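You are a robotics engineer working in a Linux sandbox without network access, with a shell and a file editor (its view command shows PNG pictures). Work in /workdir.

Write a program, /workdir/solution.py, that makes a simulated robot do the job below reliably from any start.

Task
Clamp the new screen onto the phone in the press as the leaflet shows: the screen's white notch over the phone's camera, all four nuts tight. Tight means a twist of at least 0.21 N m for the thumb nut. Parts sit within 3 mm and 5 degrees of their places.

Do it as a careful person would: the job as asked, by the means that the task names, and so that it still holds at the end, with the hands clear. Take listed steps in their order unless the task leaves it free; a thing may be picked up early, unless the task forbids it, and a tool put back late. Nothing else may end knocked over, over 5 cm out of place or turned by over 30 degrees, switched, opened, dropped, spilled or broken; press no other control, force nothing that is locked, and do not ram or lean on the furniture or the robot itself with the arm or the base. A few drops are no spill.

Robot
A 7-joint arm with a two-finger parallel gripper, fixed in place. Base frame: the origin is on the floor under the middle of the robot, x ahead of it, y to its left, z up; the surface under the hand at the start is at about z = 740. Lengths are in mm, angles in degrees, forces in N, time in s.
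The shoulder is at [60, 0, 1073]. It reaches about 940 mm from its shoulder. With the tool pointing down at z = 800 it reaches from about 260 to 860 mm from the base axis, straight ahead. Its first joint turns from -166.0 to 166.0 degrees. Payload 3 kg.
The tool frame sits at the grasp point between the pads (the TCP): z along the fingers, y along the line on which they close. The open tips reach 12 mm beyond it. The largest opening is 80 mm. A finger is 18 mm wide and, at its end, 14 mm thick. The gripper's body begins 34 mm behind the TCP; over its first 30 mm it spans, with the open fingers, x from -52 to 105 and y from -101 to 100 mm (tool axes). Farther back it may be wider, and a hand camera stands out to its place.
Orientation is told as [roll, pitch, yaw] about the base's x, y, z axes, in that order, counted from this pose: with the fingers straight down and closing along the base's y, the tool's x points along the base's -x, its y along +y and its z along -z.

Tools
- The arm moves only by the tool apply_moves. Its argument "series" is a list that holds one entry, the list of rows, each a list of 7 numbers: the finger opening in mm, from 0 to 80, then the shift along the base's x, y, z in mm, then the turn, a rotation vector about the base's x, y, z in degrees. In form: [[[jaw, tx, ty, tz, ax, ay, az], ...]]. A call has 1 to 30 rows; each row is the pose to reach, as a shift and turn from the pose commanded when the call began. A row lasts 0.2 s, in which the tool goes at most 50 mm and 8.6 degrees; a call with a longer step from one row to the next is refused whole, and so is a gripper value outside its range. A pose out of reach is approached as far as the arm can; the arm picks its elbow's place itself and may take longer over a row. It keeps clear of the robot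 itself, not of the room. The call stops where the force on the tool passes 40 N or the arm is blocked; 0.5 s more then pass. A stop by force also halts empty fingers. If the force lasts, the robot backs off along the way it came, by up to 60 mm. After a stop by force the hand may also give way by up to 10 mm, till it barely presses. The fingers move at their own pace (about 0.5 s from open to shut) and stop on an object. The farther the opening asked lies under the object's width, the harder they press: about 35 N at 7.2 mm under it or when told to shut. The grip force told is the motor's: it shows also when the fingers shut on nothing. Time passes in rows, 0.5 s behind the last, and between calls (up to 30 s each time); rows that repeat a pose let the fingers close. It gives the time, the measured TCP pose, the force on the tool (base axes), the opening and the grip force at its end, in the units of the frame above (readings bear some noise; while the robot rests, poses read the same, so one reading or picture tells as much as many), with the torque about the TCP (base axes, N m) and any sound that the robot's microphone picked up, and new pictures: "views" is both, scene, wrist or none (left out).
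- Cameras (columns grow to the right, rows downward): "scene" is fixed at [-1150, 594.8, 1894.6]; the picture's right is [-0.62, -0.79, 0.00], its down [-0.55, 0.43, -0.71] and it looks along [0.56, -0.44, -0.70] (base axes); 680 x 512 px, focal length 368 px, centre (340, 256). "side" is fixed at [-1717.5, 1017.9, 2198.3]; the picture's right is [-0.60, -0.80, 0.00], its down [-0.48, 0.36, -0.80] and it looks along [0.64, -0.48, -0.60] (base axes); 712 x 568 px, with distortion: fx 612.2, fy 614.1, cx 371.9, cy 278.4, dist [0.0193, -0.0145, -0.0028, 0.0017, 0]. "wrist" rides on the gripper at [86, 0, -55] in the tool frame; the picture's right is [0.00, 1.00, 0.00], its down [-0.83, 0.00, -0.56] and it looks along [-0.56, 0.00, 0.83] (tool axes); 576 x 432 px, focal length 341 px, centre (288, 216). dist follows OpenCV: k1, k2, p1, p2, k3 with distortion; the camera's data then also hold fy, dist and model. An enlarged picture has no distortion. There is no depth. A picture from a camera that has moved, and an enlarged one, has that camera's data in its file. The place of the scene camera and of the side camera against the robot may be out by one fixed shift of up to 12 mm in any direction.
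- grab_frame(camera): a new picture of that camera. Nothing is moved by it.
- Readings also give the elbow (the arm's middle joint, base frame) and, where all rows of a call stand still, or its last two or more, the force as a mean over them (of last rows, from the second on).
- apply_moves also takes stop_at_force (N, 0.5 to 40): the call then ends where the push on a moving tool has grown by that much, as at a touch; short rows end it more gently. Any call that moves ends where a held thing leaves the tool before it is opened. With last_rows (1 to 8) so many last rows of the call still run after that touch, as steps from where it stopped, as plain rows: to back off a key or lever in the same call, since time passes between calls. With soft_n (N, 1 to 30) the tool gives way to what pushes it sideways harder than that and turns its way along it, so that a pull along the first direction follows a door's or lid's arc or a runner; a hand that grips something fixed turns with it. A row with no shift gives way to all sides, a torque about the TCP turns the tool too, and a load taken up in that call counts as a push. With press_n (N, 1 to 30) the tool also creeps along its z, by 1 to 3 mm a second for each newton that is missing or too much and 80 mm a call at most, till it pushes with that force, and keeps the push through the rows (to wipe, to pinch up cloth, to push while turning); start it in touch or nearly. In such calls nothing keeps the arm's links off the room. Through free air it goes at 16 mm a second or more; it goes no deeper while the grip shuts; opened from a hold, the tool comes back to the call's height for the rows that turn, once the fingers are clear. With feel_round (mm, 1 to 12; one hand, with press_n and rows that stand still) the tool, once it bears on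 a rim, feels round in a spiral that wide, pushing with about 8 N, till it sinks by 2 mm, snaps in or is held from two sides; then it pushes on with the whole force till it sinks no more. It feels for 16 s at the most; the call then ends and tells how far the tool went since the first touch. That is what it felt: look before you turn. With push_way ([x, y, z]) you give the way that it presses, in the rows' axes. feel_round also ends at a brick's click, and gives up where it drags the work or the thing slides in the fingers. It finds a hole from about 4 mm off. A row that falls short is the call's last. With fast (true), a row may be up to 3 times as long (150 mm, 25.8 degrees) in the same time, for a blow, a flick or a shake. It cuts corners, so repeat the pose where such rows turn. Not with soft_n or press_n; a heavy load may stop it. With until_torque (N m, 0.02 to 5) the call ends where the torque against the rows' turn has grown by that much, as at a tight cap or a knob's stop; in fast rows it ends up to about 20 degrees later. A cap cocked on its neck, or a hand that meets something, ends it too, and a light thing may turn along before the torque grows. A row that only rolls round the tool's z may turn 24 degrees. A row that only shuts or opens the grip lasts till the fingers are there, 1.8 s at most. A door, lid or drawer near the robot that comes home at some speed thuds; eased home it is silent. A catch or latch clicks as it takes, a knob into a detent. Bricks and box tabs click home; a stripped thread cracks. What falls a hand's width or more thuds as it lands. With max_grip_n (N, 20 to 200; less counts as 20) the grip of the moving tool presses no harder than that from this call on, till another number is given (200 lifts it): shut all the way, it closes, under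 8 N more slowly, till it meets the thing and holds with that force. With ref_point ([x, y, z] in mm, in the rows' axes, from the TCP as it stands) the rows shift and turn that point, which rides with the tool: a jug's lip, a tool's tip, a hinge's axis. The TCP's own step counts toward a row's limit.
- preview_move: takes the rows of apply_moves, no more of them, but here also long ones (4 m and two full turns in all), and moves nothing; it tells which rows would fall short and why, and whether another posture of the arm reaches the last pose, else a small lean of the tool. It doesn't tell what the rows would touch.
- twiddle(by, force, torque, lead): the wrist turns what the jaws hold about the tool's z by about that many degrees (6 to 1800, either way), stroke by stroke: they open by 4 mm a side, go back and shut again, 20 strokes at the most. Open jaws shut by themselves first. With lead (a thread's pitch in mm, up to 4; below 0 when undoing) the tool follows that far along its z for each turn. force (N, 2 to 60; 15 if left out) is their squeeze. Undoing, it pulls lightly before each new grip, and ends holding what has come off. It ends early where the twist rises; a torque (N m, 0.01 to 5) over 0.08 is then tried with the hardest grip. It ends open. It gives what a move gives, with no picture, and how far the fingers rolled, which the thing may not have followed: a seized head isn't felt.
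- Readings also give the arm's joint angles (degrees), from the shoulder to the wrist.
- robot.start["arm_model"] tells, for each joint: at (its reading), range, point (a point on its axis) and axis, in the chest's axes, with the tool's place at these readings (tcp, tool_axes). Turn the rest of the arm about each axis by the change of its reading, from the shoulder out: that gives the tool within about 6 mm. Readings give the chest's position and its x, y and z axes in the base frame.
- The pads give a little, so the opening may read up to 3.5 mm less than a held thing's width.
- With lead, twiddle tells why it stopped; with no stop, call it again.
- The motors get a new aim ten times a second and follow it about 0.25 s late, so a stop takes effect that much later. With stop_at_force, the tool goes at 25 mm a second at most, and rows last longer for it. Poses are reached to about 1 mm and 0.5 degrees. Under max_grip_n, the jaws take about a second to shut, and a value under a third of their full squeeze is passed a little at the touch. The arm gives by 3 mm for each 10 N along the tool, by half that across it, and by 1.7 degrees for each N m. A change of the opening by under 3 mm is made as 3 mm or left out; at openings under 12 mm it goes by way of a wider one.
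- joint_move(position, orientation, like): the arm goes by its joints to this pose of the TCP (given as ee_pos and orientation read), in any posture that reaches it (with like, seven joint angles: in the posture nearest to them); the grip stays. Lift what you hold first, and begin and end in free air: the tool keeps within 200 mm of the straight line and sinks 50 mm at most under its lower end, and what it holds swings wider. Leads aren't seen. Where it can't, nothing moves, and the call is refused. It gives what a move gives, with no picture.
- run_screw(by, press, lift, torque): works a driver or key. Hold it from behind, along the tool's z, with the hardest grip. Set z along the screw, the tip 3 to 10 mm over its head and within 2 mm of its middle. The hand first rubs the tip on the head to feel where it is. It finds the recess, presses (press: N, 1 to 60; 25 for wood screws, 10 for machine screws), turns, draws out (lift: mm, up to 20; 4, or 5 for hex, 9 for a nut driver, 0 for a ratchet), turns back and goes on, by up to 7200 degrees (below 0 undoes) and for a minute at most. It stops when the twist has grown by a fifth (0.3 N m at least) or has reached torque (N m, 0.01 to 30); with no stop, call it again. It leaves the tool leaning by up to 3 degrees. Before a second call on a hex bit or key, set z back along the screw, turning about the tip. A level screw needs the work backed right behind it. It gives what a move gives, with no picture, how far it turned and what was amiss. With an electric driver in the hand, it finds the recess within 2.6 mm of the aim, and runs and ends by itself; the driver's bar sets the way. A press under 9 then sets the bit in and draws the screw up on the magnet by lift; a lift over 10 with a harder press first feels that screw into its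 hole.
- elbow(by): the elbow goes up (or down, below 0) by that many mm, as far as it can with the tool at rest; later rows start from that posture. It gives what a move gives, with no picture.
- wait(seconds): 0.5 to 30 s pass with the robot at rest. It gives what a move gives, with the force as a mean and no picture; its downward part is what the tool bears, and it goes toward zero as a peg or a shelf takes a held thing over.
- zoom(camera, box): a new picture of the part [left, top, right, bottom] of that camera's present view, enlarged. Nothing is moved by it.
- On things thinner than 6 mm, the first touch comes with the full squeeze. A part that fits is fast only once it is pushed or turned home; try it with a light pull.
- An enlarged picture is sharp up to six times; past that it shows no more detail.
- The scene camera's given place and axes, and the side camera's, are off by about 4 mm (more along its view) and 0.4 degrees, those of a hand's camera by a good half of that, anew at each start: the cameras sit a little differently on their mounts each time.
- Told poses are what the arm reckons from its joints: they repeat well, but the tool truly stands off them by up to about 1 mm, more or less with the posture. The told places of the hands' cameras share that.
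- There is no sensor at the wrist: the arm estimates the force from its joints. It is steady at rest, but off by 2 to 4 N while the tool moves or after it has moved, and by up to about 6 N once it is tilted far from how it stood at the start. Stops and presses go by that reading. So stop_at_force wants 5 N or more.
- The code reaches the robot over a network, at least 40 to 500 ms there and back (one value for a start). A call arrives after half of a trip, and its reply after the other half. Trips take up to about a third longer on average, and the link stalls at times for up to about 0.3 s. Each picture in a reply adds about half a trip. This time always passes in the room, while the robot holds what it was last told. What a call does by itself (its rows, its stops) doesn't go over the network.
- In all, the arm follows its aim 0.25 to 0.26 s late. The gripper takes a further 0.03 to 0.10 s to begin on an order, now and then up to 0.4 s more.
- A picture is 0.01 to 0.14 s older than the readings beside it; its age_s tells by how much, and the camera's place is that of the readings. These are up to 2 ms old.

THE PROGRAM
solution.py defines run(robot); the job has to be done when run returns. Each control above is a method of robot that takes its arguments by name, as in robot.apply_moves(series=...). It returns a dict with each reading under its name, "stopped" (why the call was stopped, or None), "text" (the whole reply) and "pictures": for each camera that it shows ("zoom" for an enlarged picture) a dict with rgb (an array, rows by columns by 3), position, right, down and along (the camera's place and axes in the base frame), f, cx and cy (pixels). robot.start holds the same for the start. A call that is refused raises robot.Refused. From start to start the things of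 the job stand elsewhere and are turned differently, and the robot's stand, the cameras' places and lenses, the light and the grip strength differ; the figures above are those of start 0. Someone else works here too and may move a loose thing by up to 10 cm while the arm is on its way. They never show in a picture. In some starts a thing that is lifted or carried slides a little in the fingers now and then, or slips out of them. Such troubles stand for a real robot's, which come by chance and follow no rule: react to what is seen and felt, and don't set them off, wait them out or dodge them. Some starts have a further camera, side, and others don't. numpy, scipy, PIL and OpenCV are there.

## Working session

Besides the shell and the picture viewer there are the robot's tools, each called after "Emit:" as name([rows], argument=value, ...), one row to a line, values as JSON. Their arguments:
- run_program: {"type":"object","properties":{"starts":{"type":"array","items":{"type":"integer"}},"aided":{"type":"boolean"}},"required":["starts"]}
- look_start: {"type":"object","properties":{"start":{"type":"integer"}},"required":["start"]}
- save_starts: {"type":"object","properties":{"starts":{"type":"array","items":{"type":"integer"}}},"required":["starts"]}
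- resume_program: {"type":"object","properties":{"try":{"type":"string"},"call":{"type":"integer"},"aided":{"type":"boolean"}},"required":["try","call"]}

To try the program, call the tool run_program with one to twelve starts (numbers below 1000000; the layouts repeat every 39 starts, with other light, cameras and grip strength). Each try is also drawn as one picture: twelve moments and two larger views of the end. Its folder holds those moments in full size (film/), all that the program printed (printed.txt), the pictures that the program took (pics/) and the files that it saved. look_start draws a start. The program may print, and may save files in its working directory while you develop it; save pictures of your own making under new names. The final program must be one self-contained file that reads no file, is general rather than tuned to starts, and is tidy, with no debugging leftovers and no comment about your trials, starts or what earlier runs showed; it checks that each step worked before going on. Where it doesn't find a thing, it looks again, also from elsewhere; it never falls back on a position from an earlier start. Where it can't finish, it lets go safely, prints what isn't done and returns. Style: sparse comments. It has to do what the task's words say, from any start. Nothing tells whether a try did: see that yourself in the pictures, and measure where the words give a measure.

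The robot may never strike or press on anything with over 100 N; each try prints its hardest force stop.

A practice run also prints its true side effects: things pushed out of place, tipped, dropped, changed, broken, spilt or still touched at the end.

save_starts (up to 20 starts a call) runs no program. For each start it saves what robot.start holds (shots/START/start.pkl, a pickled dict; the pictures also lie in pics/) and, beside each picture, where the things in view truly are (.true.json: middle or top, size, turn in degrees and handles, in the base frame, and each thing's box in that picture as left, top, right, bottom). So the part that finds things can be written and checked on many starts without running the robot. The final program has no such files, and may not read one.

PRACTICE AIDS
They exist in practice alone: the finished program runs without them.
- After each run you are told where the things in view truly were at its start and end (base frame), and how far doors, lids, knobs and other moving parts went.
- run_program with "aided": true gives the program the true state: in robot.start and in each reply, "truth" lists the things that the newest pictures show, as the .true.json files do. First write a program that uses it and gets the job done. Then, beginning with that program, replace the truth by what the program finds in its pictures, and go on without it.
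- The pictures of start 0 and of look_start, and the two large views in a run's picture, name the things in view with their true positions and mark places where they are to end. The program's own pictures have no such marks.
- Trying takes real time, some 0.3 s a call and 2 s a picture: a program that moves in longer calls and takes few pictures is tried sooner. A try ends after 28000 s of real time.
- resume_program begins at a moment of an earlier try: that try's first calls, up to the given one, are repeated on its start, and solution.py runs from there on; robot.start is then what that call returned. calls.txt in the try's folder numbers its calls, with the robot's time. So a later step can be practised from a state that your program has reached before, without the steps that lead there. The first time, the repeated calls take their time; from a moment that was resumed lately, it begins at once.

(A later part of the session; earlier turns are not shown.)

```bash
cd /workdir; ls; wc -l src/*.py dev/*.py; cat build.sh; cat src/a_geometry.py
```

```text
build.sh
dev
pics
runs
shots
solution.py
src
start0
tmp
  266 src/a_geometry.py
  269 src/b_vision.py
  116 src/c_arm.py
  107 src/d_plan.py
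  453 src/e_job.py
   22 dev/e1.py
   23 dev/e2.py
   32 dev/e3.py
   41 dev/e4.py
   19 dev/g1.py
   19 dev/g2.py
   39 dev/g3.py
   68 dev/geo.py
   41 dev/h1.py
   32 dev/h2.py
   13 dev/h3.py
   29 dev/h4.py
   13 dev/h5.py
   53 dev/hooks.py
   40 dev/lay.py
   39 dev/lib.py
   10 dev/mont.py
   12 dev/sum.py
   25 dev/t1.py
   15 dev/t2.py
   24 dev/t3.py
   14 dev/t4.py
   14 dev/t5.py
   16 dev/t6.py
 1864 total
cat src/a_geometry.py src/b_vision.py src/c_arm.py src/d_plan.py src/e_job.py "$@" > solution.py
"""Builds the screen press as its leaflet shows: guides, phone, screen, pad, bridges, nuts.

Parts are found by fitting edge models to pictures from the wrist camera. Lengths are in mm,
angles in degrees, and poses are 4 x 4 matrices in the base frame.
"""
from collections import namedtuple
from itertools import product

import cv2
import numpy as np
from scipy import fft, ndimage
from scipy.spatial import ConvexHull, cKDTree
from scipy.spatial.transform import Rotation

BENCH_Z = 740.0
SHOULDER = np.array([60.0, 0.0, 1073.0])
DOWN = np.diag([-1.0, 1.0, -1.0])
QUADRANTS = ((1, 1), (-1, -1), (-1, 1), (1, -1))


class Stuck(Exception):
    """The job cannot go on."""


# Poses

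def turn(x=0.0, y=0.0, z=0.0):
    return Rotation.from_rotvec([x, y, z], degrees=True).as_matrix()


def pose(at=(0, 0, 0), axes=None, yaw=0.0):
    result = np.eye(4)
    result[:3, :3] = turn(z=yaw) @ (np.eye(3) if axes is None else axes)
    result[:3, 3] = at
    return result


def inverse(frame):
    return pose(-frame[:3, 3] @ frame[:3, :3], frame[:3, :3].T)


def apply(frame, points):
    return np.asarray(points, float) @ frame[:3, :3].T + frame[:3, 3]


def shifted(frame, shift):
    return pose(frame[:3, 3] + shift, frame[:3, :3])


def raised(frame, height):
    return shifted(frame, (0, 0, height))


def nudged(frame, change, axes, pivot):
    """Shifts a pose and turns it about a pivot; the change is told along the given axes."""
    spin = turn(*(axes @ change[3:]))
    return pose(spin @ (frame[:3, 3] - pivot) + pivot + axes @ change[:3], spin @ frame[:3, :3])


def rotvec(axes):
    return Rotation.from_matrix(axes).as_rotvec(degrees=True)


def change_to(end, start):
    """The shift and the rotation vector that lead from one pose to another."""
    return np.r_[end[:3, 3] - start[:3, 3], rotvec(end[:3, :3] @ start[:3, :3].T)]


def apart(a, b):
    """Distance and angle between two poses."""
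    return np.linalg.norm(change_to(a, b).reshape(2, 3), axis=1)


def bearing(vector):
    return np.degrees(np.arctan2(vector[1], vector[0]))


def tilt(frame):
    return np.degrees(np.arccos(np.clip(frame[2, 2], -1, 1)))


def wrap(angle, low=-180.0):
    return (angle - low) % 360 + low


# Models of the parts

def line(a, b, gap):
    """Samples of a straight edge, as rows of point and direction."""
    a, b = np.array(a, float), np.array(b, float)
    length = np.linalg.norm(b - a)
    count = max(1, round(length / gap) - 1)
    share = np.arange(1, count + 1)[:, None] / (count + 1)
    return np.c_[a + share * (b - a), np.tile((b - a) / length, (count, 1))]


def chain(corners, z, gap):
    return np.vstack([line((*a, z), (*b, z), gap) for a, b in zip(corners, corners[1:])])


def oblong(x, y, z, half_x, half_y, gap, corner=0.0):
    sides = [line((x + corner - half_x, y + s * half_y, z), (x - corner + half_x, y + s * half_y, z), gap)
             for s in (1, -1)]
    ends = [line((x + s * half_x, y + corner - half_y, z), (x + s * half_x, y - corner + half_y, z), gap)
            for s in (1, -1)]
    return np.vstack(sides + ends)


def circle(x, y, z, radius, count):
    angle = np.arange(count) * 2 * np.pi / count
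    cos, sin, zero = np.cos(angle), np.sin(angle), np.zeros(count)
    return np.c_[x + radius * cos, y + radius * sin, z + zero, -sin, cos, zero]


def uprights(corners, low, high, gap):
    return np.vstack([line((*corner, low), (*corner, high), gap) for corner in corners])


def block(xs, ys, zs):
    return np.array(list(product(xs, ys, zs)), float)


def drum(x, y, radius, zs):
    return np.vstack([circle(x, y, z, radius, 24)[:, :3] for z in zs])


def slab(half_x, half_y, height, corner):
    return np.vstack([drum(i * (half_x - corner), j * (half_y - corner), corner, (0, height))
                      for i, j in QUADRANTS])


def faces_of(solid):
    """Planes of a convex solid, as rows of outward normal and offset."""
    return np.unique(ConvexHull(solid).equations.round(4), axis=0)


def skin_of(solid, gap):
    """Points spread over the surface of a convex solid."""
    points = []
    for a, b, c in solid[ConvexHull(solid).simplices]:
        count = int(max(map(np.linalg.norm, (b - a, c - a, c - b))) / gap) + 1
        i, j = np.triu_indices(count + 1)
        points.append(a + (np.outer(i, b - a) + np.outer(count - j, c - a)) / count)
    points = np.vstack(points)
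    return points[np.unique((points / gap).round(), axis=0, return_index=True)[1]]


class Shape:
    """A kind of thing, standing on z = 0: its convex solids and the edges that show in pictures."""

    def __init__(self, name, solids, edges, outline_z, period=360, colour=None, foot=0.0, gap=2.0):
        self.name, self.solids, self.edges = name, solids, np.vstack(edges)
        self.outline_z, self.period, self.colour, self.foot = outline_z, period, colour, foot
        self.faces = [faces_of(solid) for solid in solids]
        self.skin = np.vstack([skin_of(solid, gap) for solid in solids])
        corners = np.vstack(solids)
        self.corners = block(*zip(corners.min(0), corners.max(0)))
        self.middle = self.corners.mean(0)
        self.height = corners[:, 2].max()
        self.radius = np.linalg.norm((corners - self.middle)[:, :2], axis=1).max()


def is_red(r, g, b):
    return (r > 1.5 * g) & (r > 1.5 * b)


def is_blue(r, g, b):
    return (b > 1.9 * r) & (b > 1.25 * g)


def is_yellow(r, g, b):
    return (r > 1.7 * b) & (g > 1.6 * b) & (r < 1.5 * g)


def guide_shape():
    arm = np.vstack([block((-13, 0), (0, 13), (0, 16.5)), block((-13, 0), (2.2, 13), (20,))])
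    half = np.vstack([
        chain([(13, 13), (-13, 13), (-13, 2.2), (0, 2.2)], 20, 1.5),
        chain([(13, 13), (-13, 13), (-13, 0), (0, 0)], 0, 2.5),
        chain([(10.25, 10.25), (2.75, 10.25), (2.75, 2.75)], 20, 1.0),
        chain([(-13, 0), (0, 0)], 16.5, 2.5),
        uprights([(-13, 13)], 0, 20, 2.0), uprights([(-13, 0)], 0, 16.5, 2.0)])
    return Shape("corner guide", [block((0, 13), (0, 13), (0, 20)), arm, arm[:, [1, 0, 2]]],
                 [half, half[:, [1, 0, 2, 4, 3, 5]], uprights([(13, 13)], 0, 20, 2.0)], 20, colour=is_red)


def bridge_shape():
    legs = [block((s * 34, s * 50), (-8, 8), (0, 22)) for s in (1, -1)]
    edges = [oblong(0, 0, 31.9, 51.8, 10.8, 3), oblong(0, 0, 22.1, 51.9, 10.9, 5)]
    for s, leg in zip((1, -1), legs):
        edges += [circle(s * 42, 0, 32, 4.7, 20), oblong(s * 42, 0, 0, 8, 8, 4), uprights(leg[::2, :2], 0, 22, 4)]
    return Shape("clamp bridge", [block((-52, 52), (-11, 11), (22, 32))] + legs, edges, 32, 180, is_blue)


def base_shape():
    solids, edges = [block((-85, 85), (-55, 55), (0, PLATE))], [oblong(0, 0, 11.8, 84.6, 54.7, 4)]
    for i, j in QUADRANTS:
        x, y = PEG * (i, j)
        solids.append(np.vstack([block((x - 3.5, x + 3.5), (y - 3.5, y + 3.5), (PLATE, PEG_TOP - 2)),
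                                 block((x - 2.1, x + 2.1), (y - 2.1, y + 2.1), (PEG_TOP,))]))
        edges.append(oblong(x, y, PEG_TOP, 2.13, 2.13, 1.0))
        x, y = STUD * (i, j)
        solids.append(np.vstack([drum(x, y, 4, (PLATE, STUD_TOP - 1.5)), drum(x, y, 3, (STUD_TOP,))]))
        edges.append(circle(x, y, STUD_TOP, 2.96, 20))
    return Shape("press base", solids, edges, PLATE, 180)


def leaflet_shape():
    lean = pose((0, 0, -2), turn(x=61))
    edges = np.vstack([oblong(0, 150, 0, 210, 150, 12), oblong(0, 137, 0, 202, 129, 12)])
    return Shape("leaflet", [apply(lean, block((-210, 210), (0, 300), (-3, 0)))],
                 [np.c_[apply(lean, edges[:, :3]), edges[:, 3:] @ lean[:3, :3].T]], 0, gap=12.0)


PLATE, PEG_TOP, STUD_TOP, THREAD_PITCH = 12.0, 23.0, 54.0, 1.25
PEG, STUD = np.array([67.1, 35.1]), np.array([26.0, 42.0])
MAT_SIZE, MAT_HEIGHT = np.array([429.0, 174.5]), 6.0

GUIDE, BRIDGE, BASE, LEAFLET = guide_shape(), bridge_shape(), base_shape(), leaflet_shape()
PHONE = Shape("phone", [slab(60, 28, 9, 7)], [
    oblong(0, 0, 9, 58.05, 26.05, 4, 6), oblong(0, 0, 9, 55.5, 23.45, 4, 4),
    oblong(-11.5, 0, 9, 30.2, 19.85, 3, 2), oblong(45.9, 0, 9, 8.8, 11.45, 1.5, 4),
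    circle(45.8, 0, 9, 5.75, 20)], 9)
SCREEN = Shape("screen", [slab(59, 27, 2, 6)], [
    oblong(0, 0, 1.8, 59, 27, 3, 6), circle(52.2, 0, 2, 2.7, 16), chain([(45.9, -7), (45.9, 7)], 2, 0.8),
    chain([(50, 11), (58, 11)], 2, 0.8), chain([(50, -11), (58, -11)], 2, 0.8)], 2, foot=8.0)
PAD = Shape("press pad", [slab(60, 28, 10, 6)],
            [oblong(0, 0, 9.6, 59.8, 27.8, 3, 6), oblong(0, 0, 0.5, 59.8, 27.8, 6, 6)], 10, 180, is_yellow)
NUT = Shape("thumb nut", [drum(0, 0, 14, (0, 15))],
            [circle(0, 0, 15, 14, 48), circle(0, 0, 15, 4.3, 32), circle(0, 0, 0, 14, 32)], 15, 0)
MAT = Shape("mat", [block(*zip(-MAT_SIZE, MAT_SIZE), (-MAT_HEIGHT, 0))], [oblong(0, 0, 0, *MAT_SIZE, 8, 8)],
            0, 180, gap=50.0)


class Thing:
    def __init__(self, shape, frame, match=1.0):
        self.shape, self.pose, self.match = shape, frame, match

    @property
    def middle(self):
        return apply(self.pose, self.shape.middle)

    @property
    def corners(self):
        return apply(self.pose, self.shape.corners)

    @property
    def skin(self):
        return apply(self.pose, self.shape.skin)

    def overlaps(self, other, margin):
        cores = np.vstack([0.75 * solid + 0.25 * solid.mean(0) for solid in self.shape.solids]
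                          + [solid.mean(0) for solid in self.shape.solids if margin > 0])
        points = apply(inverse(other.pose) @ self.pose, cores)
        return any(((points @ faces[:, :3].T + faces[:, 3]).max(1) < margin).any() for faces in other.shape.faces)


def hand_blocks(jaw):
    """Boxes round the fingers, the hand, its camera and the wrist, in the tool frame."""
    boxes = [((-22, 22), (-102, 102), (-70, -34)), ((-32, 32), (-102, 102), (-115, -70)),
             ((-53, -30), (-17, 17), (-83, -45)), ((75, 109), (-14, 14), (-83, -48)),
             ((-55, 55), (-90, 90), (-230, -115))]
    for side in (1, -1):
        for half, near, far, zs in ((9, 0, 14.5, (-6, 12)), (10.5, 5, 21, (-16, -6)), (10.5, 5, 26, (-34, -16))):
            boxes.append(((-half, half), sorted((side * (jaw / 2 + near), side * (jaw / 2 + far))), zs))
    return np.array(boxes, float)
```

```bash
cd /workdir; cat src/b_vision.py
```

```text
# Pictures

FIXED = 1e-3  # as a spread: this coordinate is known


class View:
    """A picture, with the hand as it stood then; mount is the correction to the camera's told pose."""

    def __init__(self, picture, tool, jaw, mount=np.eye(4)):
        axes = np.array([picture["right"], picture["down"], picture["along"]]).T
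        self.told = pose(picture["position"], Rotation.from_matrix(axes).as_matrix())
        self.rgb, self.focus = picture["rgb"], picture["f"]
        self.centre = np.array([picture["cx"], picture["cy"]]) - 0.5
        self.size = np.array(self.rgb.shape[1::-1])
        self.tool, self.mount = tool, mount
        self.fingers = [block(*box) for box in hand_blocks(jaw)[5:]]
        self.finger_faces = [faces_of(finger) for finger in self.fingers]
        self.tones = {}

    @property
    def camera(self):
        return self.told @ self.mount

    def project(self, points):
        local = apply(inverse(self.camera), points)
        depth = np.maximum(local[..., 2], 1e-3)
        return local[..., :2] / depth[..., None] * self.focus + self.centre, depth

    def holds(self, pixels, margin):
        return ((pixels > margin) & (pixels < self.size - 1 - margin)).all(-1)

    def tone(self, blur):
        """The picture on a log scale, so that edges count alike in light and shade."""
        level = max(0, round(2 * np.log2(blur / 0.7)))
        if level not in self.tones:
            tone = 150 * np.log(self.rgb.astype(np.float32) + 40)
            self.tones[level] = cv2.GaussianBlur(tone, (0, 0), 0.7 * 2 ** (level / 2))
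        return self.tones[level]

    def free_of_fingers(self):
        mask = np.ones(self.rgb.shape[:2], np.uint8)
        for finger in self.fingers:
            pixels = self.project(apply(self.tool, finger))[0].clip(-9999, 9999)
            cv2.fillConvexPoly(mask, cv2.convexHull(pixels.astype(np.int32)), 0)
        return cv2.erode(mask, np.ones((21, 21), np.uint8), borderValue=0)

    def shows(self, thing):
        pixels = self.project(thing.corners)[0]
        return self.holds(pixels, 0).all() and sample(self.free_of_fingers(), pixels[None]).all()

    def sees(self, thing, others=()):
        """Tells which of a thing's edge samples are in the picture and hidden by nothing."""
        points, eye = apply(thing.pose, thing.shape.edges[:, :3]), self.camera[:3, 3]
        seen = self.holds(self.project(points)[0], 4)
        covers = [(thing.pose, thing.shape.faces, -0.45), (self.tool, self.finger_faces, 1.5)]
        covers += [(other.pose, other.shape.faces, 0.5) for other in others if other is not thing]
        for frame, solids, margin in covers:
            back = inverse(frame)
            start, end = apply(back, points), apply(back, eye)
            for faces in solids:
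                seen &= ~pierces(start, end, faces, margin)
        return seen


def pierces(start, end, faces, margin):
    """Tells which lines from the start points to the end point pass through a convex solid."""
    here = start @ faces[:, :3].T + faces[:, 3] - margin
    slope = (end - start) @ faces[:, :3].T + 1e-9
    share = -here / slope
    return np.where(slope < 0, share, 0).max(1).clip(0) < np.where(slope > 0, share, 1).min(1)


def sample(image, pixels):
    pixels = pixels.astype(np.float32)
    return cv2.remap(image, pixels[..., 0], pixels[..., 1], cv2.INTER_LINEAR, borderMode=cv2.BORDER_REPLICATE)


class Trace:
    """How strongly the picture changes across each visible edge sample, within reach of it."""

    def __init__(self, view, thing, others, reach):
        edges = thing.shape.edges[view.sees(thing, others)]
        self.view, self.points = view, apply(thing.pose, edges[:, :3])
        if len(edges) == 0:
            return
        pixels, depth = view.project(self.points)
        along = view.project(self.points + 0.01 * edges[:, 3:] @ thing.pose[:3, :3].T)[0] - pixels
        along /= np.linalg.norm(along, axis=1)[:, None] + 1e-12
        across = along[:, ::-1] * (1, -1)
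        self.pixel = np.median(depth) / view.focus
        stride = max(0.5, reach / self.pixel / 14)
        self.step, self.half = stride * self.pixel, 14
        scan = pixels[:, None] + across[:, None] * (np.arange(-15, 16) * stride)[:, None]
        side = along[:, None] * 2.5 * stride
        left, middle, right = (sample(view.tone(stride), scan + k * side) for k in (-1, 0, 1))
        mean = (left + middle + right) / 3
        change = np.linalg.norm(mean[:, 2:] - mean[:, :-2], axis=2)
        self.change = np.maximum(change - 0.3 * np.linalg.norm(right - left, axis=2)[:, 1:-1], 0)
        self.change *= view.holds(scan[:, 1:-1], 1)
        self.strength = self.change ** 2 / (self.change ** 2 + (2.5 + 2 * np.percentile(change, 30)) ** 2)
        # How far a sample moves across its edge, as the picture shows it, when it is shifted by 1 mm.
        inward = -(across * (pixels - view.centre)).sum(1) / view.focus
        self.gain = np.c_[across, inward] @ view.camera[:3, :3].T * (np.median(depth) / depth)[:, None]

    def slopes(self, axes, pivot):
        return np.c_[self.gain @ axes, np.radians(np.cross(self.points - pivot, self.gain)) @ axes]

    def score(self, offsets, blur):
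        ridge = ndimage.gaussian_filter1d(self.strength, blur, axis=1, mode="constant")
        ridge -= ndimage.gaussian_filter1d(self.strength, 2 * blur + 3, axis=1, mode="nearest") / 2
        index = np.rint(offsets / self.step + self.half).astype(int).clip(0, 2 * self.half)
        return ridge[np.arange(len(ridge)), index].sum(-1)

    def nearest(self, width):
        """The offset of the likeliest edge at each sample, and how far it can be trusted."""
        a, b, c = self.change[:, :-2], self.change[:, 1:-1], self.change[:, 2:]
        offsets = np.arange(1 - self.half, self.half) + (a - c) / np.minimum(2 * (a - 2 * b + c), -1e-6)
        offsets *= self.step
        strength = self.strength[:, 1:-1] * ((b > a) & (b >= c))
        best = np.arange(len(b)), np.argmax(strength * b ** 0.3 / (1 + (offsets / width) ** 2), 1)
        return offsets[best], strength[best] * (strength[best] > 0.4)


def traces(views, thing, others, reach):
    found = (Trace(view, thing, others, reach) for view in views)
    return [trace for trace in found if len(trace.points) >= 10]


def fit(thing, views, spread, others=(), axes=np.eye(3)):
    """Moves a model onto the pictures' edges; spread tells how far it may be off along the axes."""
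    spread, pivot = np.array(spread, float), thing.middle
    random = np.random.default_rng(0)
    change, scale = np.zeros(6), 1.0
    reach = 2.2 * np.hypot(spread[:3].max(), np.radians(spread[3:].max()) * thing.shape.radius)
    moved = Thing(thing.shape, thing.pose, 0.0)
    others = [other for other in others if other is not thing]
    while reach * scale > 1.5:
        found = traces(views, moved, others, reach * scale)
        if not found:
            return moved
        slopes = [trace.slopes(axes, moved.middle) for trace in found]
        count = sum(map(len, slopes))
        tries = random.normal(size=(1500, 6)) * spread * scale
        for blur in (1.6, 1.1, 0.8, 0.6):
            score = sum(trace.score(tries @ slope.T, blur) for trace, slope in zip(found, slopes)) / count
            score -= 0.002 * (((change + tries) / spread) ** 2).sum(1)
            best = tries[np.argsort(-score)[:30]]
            tries = np.repeat(best, 20, 0) + random.normal(size=(600, 6)) * spread * scale * blur / 6
            tries[0] = best[0]
        change += best[0]
        moved.pose = nudged(thing.pose, change, axes, pivot)
        scale /= 2.5
    for width in (2.0, 1.2, 1.0, 1.0):
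        found = traces(views, moved, others, 1.5)
        if not found:
            return moved
        normal, pull, hits = np.diag(spread ** -2.0), -change / spread ** 2, []
        for trace in found:
            near = max(0.2, 0.7 * trace.pixel)
            offsets, trust = trace.nearest(width * near)
            slope = trace.slopes(axes, moved.middle)
            weight = trust / (1 + (offsets / (width * near)) ** 2) ** 2 / near ** 2
            normal += slope.T * weight @ slope
            pull += slope.T * weight @ offsets
            hits.append((trust > 0) & (np.abs(offsets) < 2 * near))
        change += np.linalg.solve(normal, pull)
        moved.pose = nudged(thing.pose, change, axes, pivot)
    hits = np.concatenate(hits)
    moved.match = hits.sum() / max(len(hits), 0.25 * len(thing.shape.edges))
    return moved


def recognise(guess, views, others):
    """Fits a part near a guess; it may also lie the other way round, or lean on something."""
    shape = guess.shape
    flat = pose(guess.middle, yaw=bearing(guess.pose[:3, 0])) @ pose(-shape.middle)
    frames = [flat, flat @ pose(yaw=180)] if shape in (PHONE, SCREEN) else [flat]
    level = best_of(fit(Thing(shape, frame), views, (3, 3, 1.5, FIXED, FIXED, 4), others) for frame in frames)
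    if level.match > 0.92 or max(level.match, tilt(guess.pose)) < 0.35:
        return level
    lean = np.degrees(np.arctan(6 / shape.radius))
    frames = [nudged(level.pose, np.r_[0, 0, -1, turn(z=way) @ (lean, 0, 0)], np.eye(3), level.middle)
              for way in range(0, 360, 60)]
    leaning = best_of(fit(Thing(shape, frame), views, (4, 4, 3, *[lean / 2.5] * 3), others)
                      for frame in [guess.pose] + frames)
    return leaning if leaning.match > max(level.match + 0.07, 0.75) else level


def best_of(things):
    return max(things, key=lambda thing: thing.match, default=None)


def calibrate(base, views):
    """Corrects the camera's mount, which the views share, and the base's pose together."""
    spread = np.array([9, 9, 9, 0.02, 0.02, 9, 2, 2, 2, 0.25, 0.25, 0.25])
    start, pivot, change = base.pose, base.middle, np.zeros(12)
    sights = []
    for view in views:
        seen = fit(base, [view], (3, 3, 2, 0.3, 0.3, 1))
        if seen.match > 0.5:
            trace = Trace(view, seen, (), 1.5)
            offsets, trust = trace.nearest(0.3)
            sights.append((view, trace, apply(inverse(seen.pose), trace.points), view.camera,
                           offsets, trust / (1 + (offsets / 0.2) ** 2) ** 2))
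    if len(sights) < 4:
        return False
    for _ in range(5):
        normal, pull = np.diag(spread ** -2.0), -change / spread ** 2
        for view, trace, points, camera, offsets, trust in sights:
            now = apply(camera @ inverse(view.camera) @ base.pose, points)
            miss = offsets + (trace.gain * (trace.points - now)).sum(1)
            slope = np.c_[trace.slopes(np.eye(3), base.middle), -trace.slopes(camera[:3, :3], camera[:3, 3])]
            normal += slope.T * trust @ slope
            pull += slope.T * trust @ miss
        change += np.linalg.solve(normal, pull)
        base.pose = nudged(start, change[:6], np.eye(3), pivot)
        views[0].mount[:] = pose(change[6:9], turn(*change[9:]))
    return True


def plan_view(views, area, half, z, cell):
    """Edge directions (as doubled angles) and colours on a level patch round the area's pose."""
    xs, ys = (np.arange(-h, h, cell) for h in half)
    points = apply(area, np.stack(np.broadcast_arrays(xs, ys[:, None], 0.0), -1))
    points[..., 2] = z
    edges, colours, total = 0, 0, 1e-3
    for view in views:
        pixels, depth = view.project(points)
        usable = sample(view.free_of_fingers(), pixels) * view.holds(pixels, 2) * (depth > 30)
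        if not usable.any():
            continue
        usable = cv2.erode(usable.astype(np.uint8), np.ones((3, 3), np.uint8))
        weight = usable * (np.abs(view.camera[2, 3] - z) / np.linalg.norm(points - view.camera[:3, 3], axis=2)) ** 6
        tone = sample(view.tone(0.5 * cell * view.focus / np.median(depth[usable > 0]) + 0.1), pixels)
        slope = cv2.Sobel(tone, -1, 1, 0) + 1j * cv2.Sobel(tone, -1, 0, 1)
        square = (slope ** 2).sum(2)
        edges = edges + weight * square / (np.abs(square) + 40.0 ** 2)
        colours = colours + weight[..., None] * sample(view.rgb, pixels)
        total = total + weight
    return points, edges / total + np.zeros(points.shape[:2]), colours / np.atleast_3d(total) + np.zeros(points.shape)


def candidates(shape, views, area, half, floor, count):
    """The likeliest poses of a thing that stands on the floor's height, by the outline of its top."""
    cell = float(np.clip(shape.radius / 30, 1.0, 5.0))
    z = floor + shape.foot
    points, edges, colours = plan_view(views, area, np.add(half, shape.radius), z + shape.outline_z, cell)
    outline = shape.edges[np.abs(shape.edges[:, 2] - shape.outline_z) < 0.6]
    spectrum = fft.fft2(edges.astype(np.complex64))
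    best, yaws = np.full(edges.shape, -1.0), np.zeros(edges.shape)
    for yaw in np.arange(0, shape.period or 1, np.degrees(1.5 * cell / shape.radius)):
        spin = np.exp(1j * np.radians(yaw))
        places = (outline[:, 0] + 1j * outline[:, 1]) * spin / cell
        stencil = np.zeros(edges.shape, np.complex64)
        np.add.at(stencil, (np.rint(places.imag).astype(int), np.rint(places.real).astype(int)),
                  -((outline[:, 3] + 1j * outline[:, 4]) * spin) ** 2 / len(outline))
        score = fft.ifft2(spectrum * fft.fft2(stencil).conj()).real
        yaws[score > best] = yaw
        best = np.maximum(best, score)
    if shape.colour:
        coloured = shape.colour(*colours.transpose(2, 0, 1)).astype(np.float32)
        best *= cv2.blur(coloured, (int(20 / cell),) * 2) > 0.3
    border = int(shape.radius / cell)
    best[:border] = best[-border:] = best[:, :border] = best[:, -border:] = 0
    peaks = np.argwhere((best == ndimage.maximum_filter(best, int(min(shape.radius, 20) / cell) | 1)) & (best > 0.15))
    peaks = sorted(map(tuple, peaks), key=lambda peak: -best[peak])[:count]
    return [Thing(shape, pose((*points[peak][:2], z), area[:3, :3], yaws[peak]), best[peak]) for peak in peaks]
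```

```bash
cd /workdir; cat src/c_arm.py src/d_plan.py
```

```text
# The arm

CAMERA_AT, CAMERA_LEAN = np.array([86.0, 0.0, -55.0]), 34.2


def hand(at, heading, pitch=0.0):
    """A tool pose with the camera looking along the heading; pitch turns its view downward."""
    return pose(at, turn(y=pitch) @ DOWN, heading)


def twist(tool):
    """The hand's heading, counted from the direction in which the arm reaches out."""
    return wrap(bearing(-tool[:3, 0]) - bearing(tool[:3, 3] - SHOULDER), -135)


def wrist_distance(tool):
    back = SHOULDER - apply(tool, (0, 0, -207))
    axial = back @ tool[:3, 2]
    return np.hypot(axial, np.linalg.norm(back - axial * tool[:3, 2]) - 88)


def strain(tool):
    """A cost that grows toward the limits of the arm's reach and of its last joint."""
    distance, angle = wrist_distance(tool), twist(tool)
    if not (208 < distance < 715 and -112 < angle < 202):
        return np.inf
    return (max(distance - 690, 235 - distance, 0) / 8
            + max(-75 - angle, angle - 165, 0) / 8 + abs(angle - 20) / 150)


def between(start, end, pace):
    """Poses from start to end, each within one row's step of the last."""
    ends = []
    for tool in (start, end):
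        heading = bearing(tool[:3, 3] - SHOULDER) + twist(tool)
        ends.append(np.r_[tool[:3, 3], heading, rotvec(turn(z=-heading) @ tool[:3, :3] @ DOWN)])
    way = ends[1] - ends[0]
    rows = max(np.linalg.norm(way[:3]) / pace, np.hypot(way[3], 1.3 * np.linalg.norm(way[4:])) / 7.5, 1e-6)
    steps = np.r_[0.5, np.ones(int(np.ceil(rows)) - 1), 0.5] if rows > 0.5 else np.ones(1)
    states = ends[0] + np.outer(np.cumsum(steps) / steps.sum(), way)
    return [pose(state[:3], turn(*state[4:]) @ DOWN, state[3]) for state in states]


def route(stops, pace=40.0):
    return [tool for start, end in zip(stops, stops[1:]) for tool in between(start, end, pace)]


class Arm:
    """Moves to absolute poses; aim is the pose commanded last, tool the one measured."""

    def __init__(self, robot):
        wrist = robot.start["pictures"]["wrist"]
        self.robot, self.mount, self.jaw = robot, np.eye(4), 80.0
        self.lens = np.array(wrist["rgb"].shape[1::-1]), wrist["f"]
        self.note(robot.start)

    def note(self, reply, aim=None):
        spin = Rotation.from_euler("xyz", reply["orientation"], degrees=True).as_matrix()
        self.reply, self.tool, self.width = reply, pose(reply["ee_pos"], spin @ DOWN), reply["gripper_width"]
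        if aim is None or max(apart(aim, self.tool)) > 2:
            aim = self.tool
        self.aim = nudged(aim, 0.15 * change_to(self.tool, aim), np.eye(3), aim[:3, 3])

    def follow(self, path, **options):
        """Runs through the poses; tells whether nothing stopped the hand."""
        for first in range(0, len(path), 21):
            part = path[first:first + 21]
            rows = [[self.jaw, *change_to(tool, self.aim).tolist()] for tool in part]
            reply = self.robot.apply_moves(series=[rows], **options)
            if reply["stopped"]:
                self.note(reply, raised(part[-1], reply["ee_pos"][2] - part[-1][2, 3]))
                return False
            self.note(reply, part[-1])
        return True

    def move(self, *tools, pace=40.0, **options):
        return self.follow(route([self.aim, *tools], pace), **options)

    def creep(self, tool):
        """Moves slowly and stops at a touch."""
        return self.move(tool, pace=2.5, stop_at_force=9)

    def grip(self, jaw):
        self.jaw = float(np.clip(jaw, 0, 80))
        self.follow([self.aim] * 2)

    def twiddle(self, angle, torque):
        """Turns a nut; tells whether the twist rose to the torque."""
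        self.note(self.robot.twiddle(by=angle, force=15, torque=torque, lead=float(np.sign(angle)) * THREAD_PITCH))
        self.jaw = self.width
        note('text', ' | '.join(l for l in self.reply['text'].split('\n') if l.split(':')[0] not in ('t', 'elbow', 'chest position', 'chest axes', 'force', 'grasp_force', 'joint angles', 'mean force')))
        return "twist" in (self.reply["stopped"] or "")

    def picture(self, points=None):
        """A wrist picture, enlarged so that it just holds the points."""
        size, focus = self.lens
        low, high = np.zeros(2), size
        if points is not None:
            camera = self.tool @ pose(CAMERA_AT, turn(y=-CAMERA_LEAN) @ turn(z=90)) @ self.mount
            local = apply(inverse(camera), points)
            pixels = local[:, :2] / local[:, 2:].clip(20) * focus + size / 2
            low, high = (pixels.min(0) - 8).clip(0, size), (pixels.max(0) + 8).clip(0, size)
        half = size * max(((high - low) / size).max(), 1 / 6) / 2
        centre = ((low + high) / 2).clip(half, size - half)
        reply = self.robot.zoom(camera="wrist", box=[float(v) for v in (*(centre - half), *(centre + half))])
        note('zoom', reply)
        return View(reply["pictures"]["zoom"], self.tool, self.width, self.mount)


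def viewpoint(target, distance, heading, lean):
    """The tool pose that has the camera look at the target, leaning so far from straight down."""
    tool = hand((0, 0, 0), heading, CAMERA_LEAN - lean)
    sight = turn(z=heading) @ turn(y=-lean) @ (0, 0, -1)
    return shifted(tool, target - distance * sight - apply(tool, CAMERA_AT))


# Planning

Grasp = namedtuple("Grasp", "tool width cost")

# For each part: where the fingertips go, the hand's heading there, and the width between them.
PINCHES = {
    GUIDE: [((0, 6.5, 6), 90, 26), ((6.5, 0, 6), 0, 26)],
    PHONE: [((x, 0, 1.8), 0, 56) for x in (0, -7, 7, -25, 25)],
    SCREEN: [((x, 0, -2.5), 0, 54) for x in (0, -7, 7, -25, 25)],
    PAD: [((x, 0, 2.5), 0, 56) for x in (0, -7, 7, -25, 25)],
    BRIDGE: [((x, 0, 23.8), 0, 22) for x in (0, -14, 14)],
    NUT: [((0, 0, 4), heading, 28) for heading in range(0, 180, 20)],
}
# Nothing is known of the room beyond the mat's ends, so the hand keeps within these.
FENCES = np.array(list(product((-605, 605), range(-400, 500, 20), range(0, 650, 20))), float)
REGRASP_COST = 9.0


def pinch(tips, heading, pitch):
    return hand(np.add(tips, (0, 0, 9 * np.sin(np.radians(abs(pitch))))), heading, pitch) @ pose((0, 0, -12))


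def grasps(shape):
    """Ways to hold a part, with the tool's pose in the part's frame."""
    for (tips, heading, width), flip, pitch, spare in product(PINCHES[shape], (0, 180), range(-32, 33, 8), (0, 2.4)):
        cost = abs(pitch) / 10 + spare * 0.8 + (0 if shape is GUIDE else abs(tips[0]) / 7)
        yield Grasp(pinch(np.add(tips, (0, 0, spare)), heading + flip, pitch), width, cost)


def far_grasps(shape):
    """Askew and far off centre: good enough to slide a long part nearer."""
    (tips, _, width), length = PINCHES[shape][0], shape.corners[-1, 0]
    if shape is GUIDE or shape is NUT:
        return
    for x, skew, flip, pitch in product((-0.65, 0, 0.65), range(-24, 25, 8), (0, 180), range(-48, 49, 8)):
        slant = np.radians(abs(skew))
        yield Grasp(pinch(np.add(tips, (x * length, 0, 0)), skew + flip, pitch),
                    width / np.cos(slant) + 18 * np.tan(slant), abs(skew) / 6 + abs(pitch) / 16)


def lowest(tool, boxes):
    return tool[2, 3] + (boxes * tool[2, :3, None]).min(2).sum(1).min()


def landing(frame, tool):
    """The tool's pose for letting go of a part at the frame, with the fingertips above its foot."""
    return raised(frame @ tool, max(0.3, 0.9 - lowest(tool, hand_blocks(0)[5:])))


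class Space:
    """What the hand has to keep clear of."""

    def __init__(self, mat, things):
        self.floor = mat.pose[2, 3]
        self.clouds = [apply(mat.pose, FENCES)] + [thing.skin for thing in things]
        self.bounds = np.array([(cloud.min(0), cloud.max(0)) for cloud in self.clouds])

    def gaps(self, frame, boxes):
        """The distance from boxes in the frame to each thing, up to 30 mm."""
        low, high, back = boxes[:, :, 0], boxes[:, :, 1], inverse(frame)
        first, last = low.min(0) - 30, high.max(0) + 30
        extent = apply(frame, block(*zip(first, last)))
        found = np.full(len(self.clouds), 30.0)
        for k in np.flatnonzero(((self.bounds[:, 0] < extent.max(0)) & (self.bounds[:, 1] > extent.min(0))).all(1)):
            points = apply(back, self.clouds[k])
            points = points[((points > first) & (points < last)).all(1), None]
            found[k] = np.sqrt((np.maximum(low - points, points - high).clip(0) ** 2).sum(2).min(initial=900))
        return found

    def cost(self, tool, jaw):
        """Grows as the hand comes near to things or to the limits of the arm."""
        boxes, cost = hand_blocks(jaw), max(strain(tool), strain(raised(tool, 50)))
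        if cost == np.inf or lowest(tool, boxes[5:]) < self.floor + 0.5 or lowest(tool, boxes[:5]) < self.floor + 6:
            return np.inf
        fingers, body = self.gaps(tool, boxes[5:]), self.gaps(tool, boxes[:5])
        if fingers.min() < 0.4 or body.min() < 3:
            return np.inf
        return cost + ((6 - fingers).clip(0) ** 2).sum() / 8 + ((12 - body).clip(0) ** 2).sum() / 20

    def taking(self, tool, width):
        """The cost of closing round a part, and the best opening for it."""
        openings = {min(width + spare, 80) for spare in (14, 8, 4)}
        return min((self.cost(tool, jaw) + 12 / (jaw - width), jaw) for jaw in openings)

    def best_grasp(self, thing, options):
        """Of the grasps, each with a cost so far, the cheapest and its opening; or None."""
        least, best = np.inf, None
        for grasp, cost in sorted(options, key=lambda option: option[1]):
            if cost >= least:
                break
            extra, opening = self.taking(thing.pose @ grasp.tool, grasp.width)
            if cost + extra < least:
                least, best = cost + extra, (grasp, opening)
        note('plan', thing, best, least)
        return best

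    def seating(self, shape, tool, width, seats):
        """The cost of the best seat for a part that is held so, and that seat's number."""
        if shape is NUT and tilt(tool) < 177:
            return np.inf, 0
        return min((self.cost(landing(seat, tool), width + 6), k) for k, seat in enumerate(seats))

    def room_for(self, thing):
        box = np.c_[thing.shape.corners.min(0), thing.shape.corners.max(0)]
        return self.gaps(thing.pose, box[None]).min()
```

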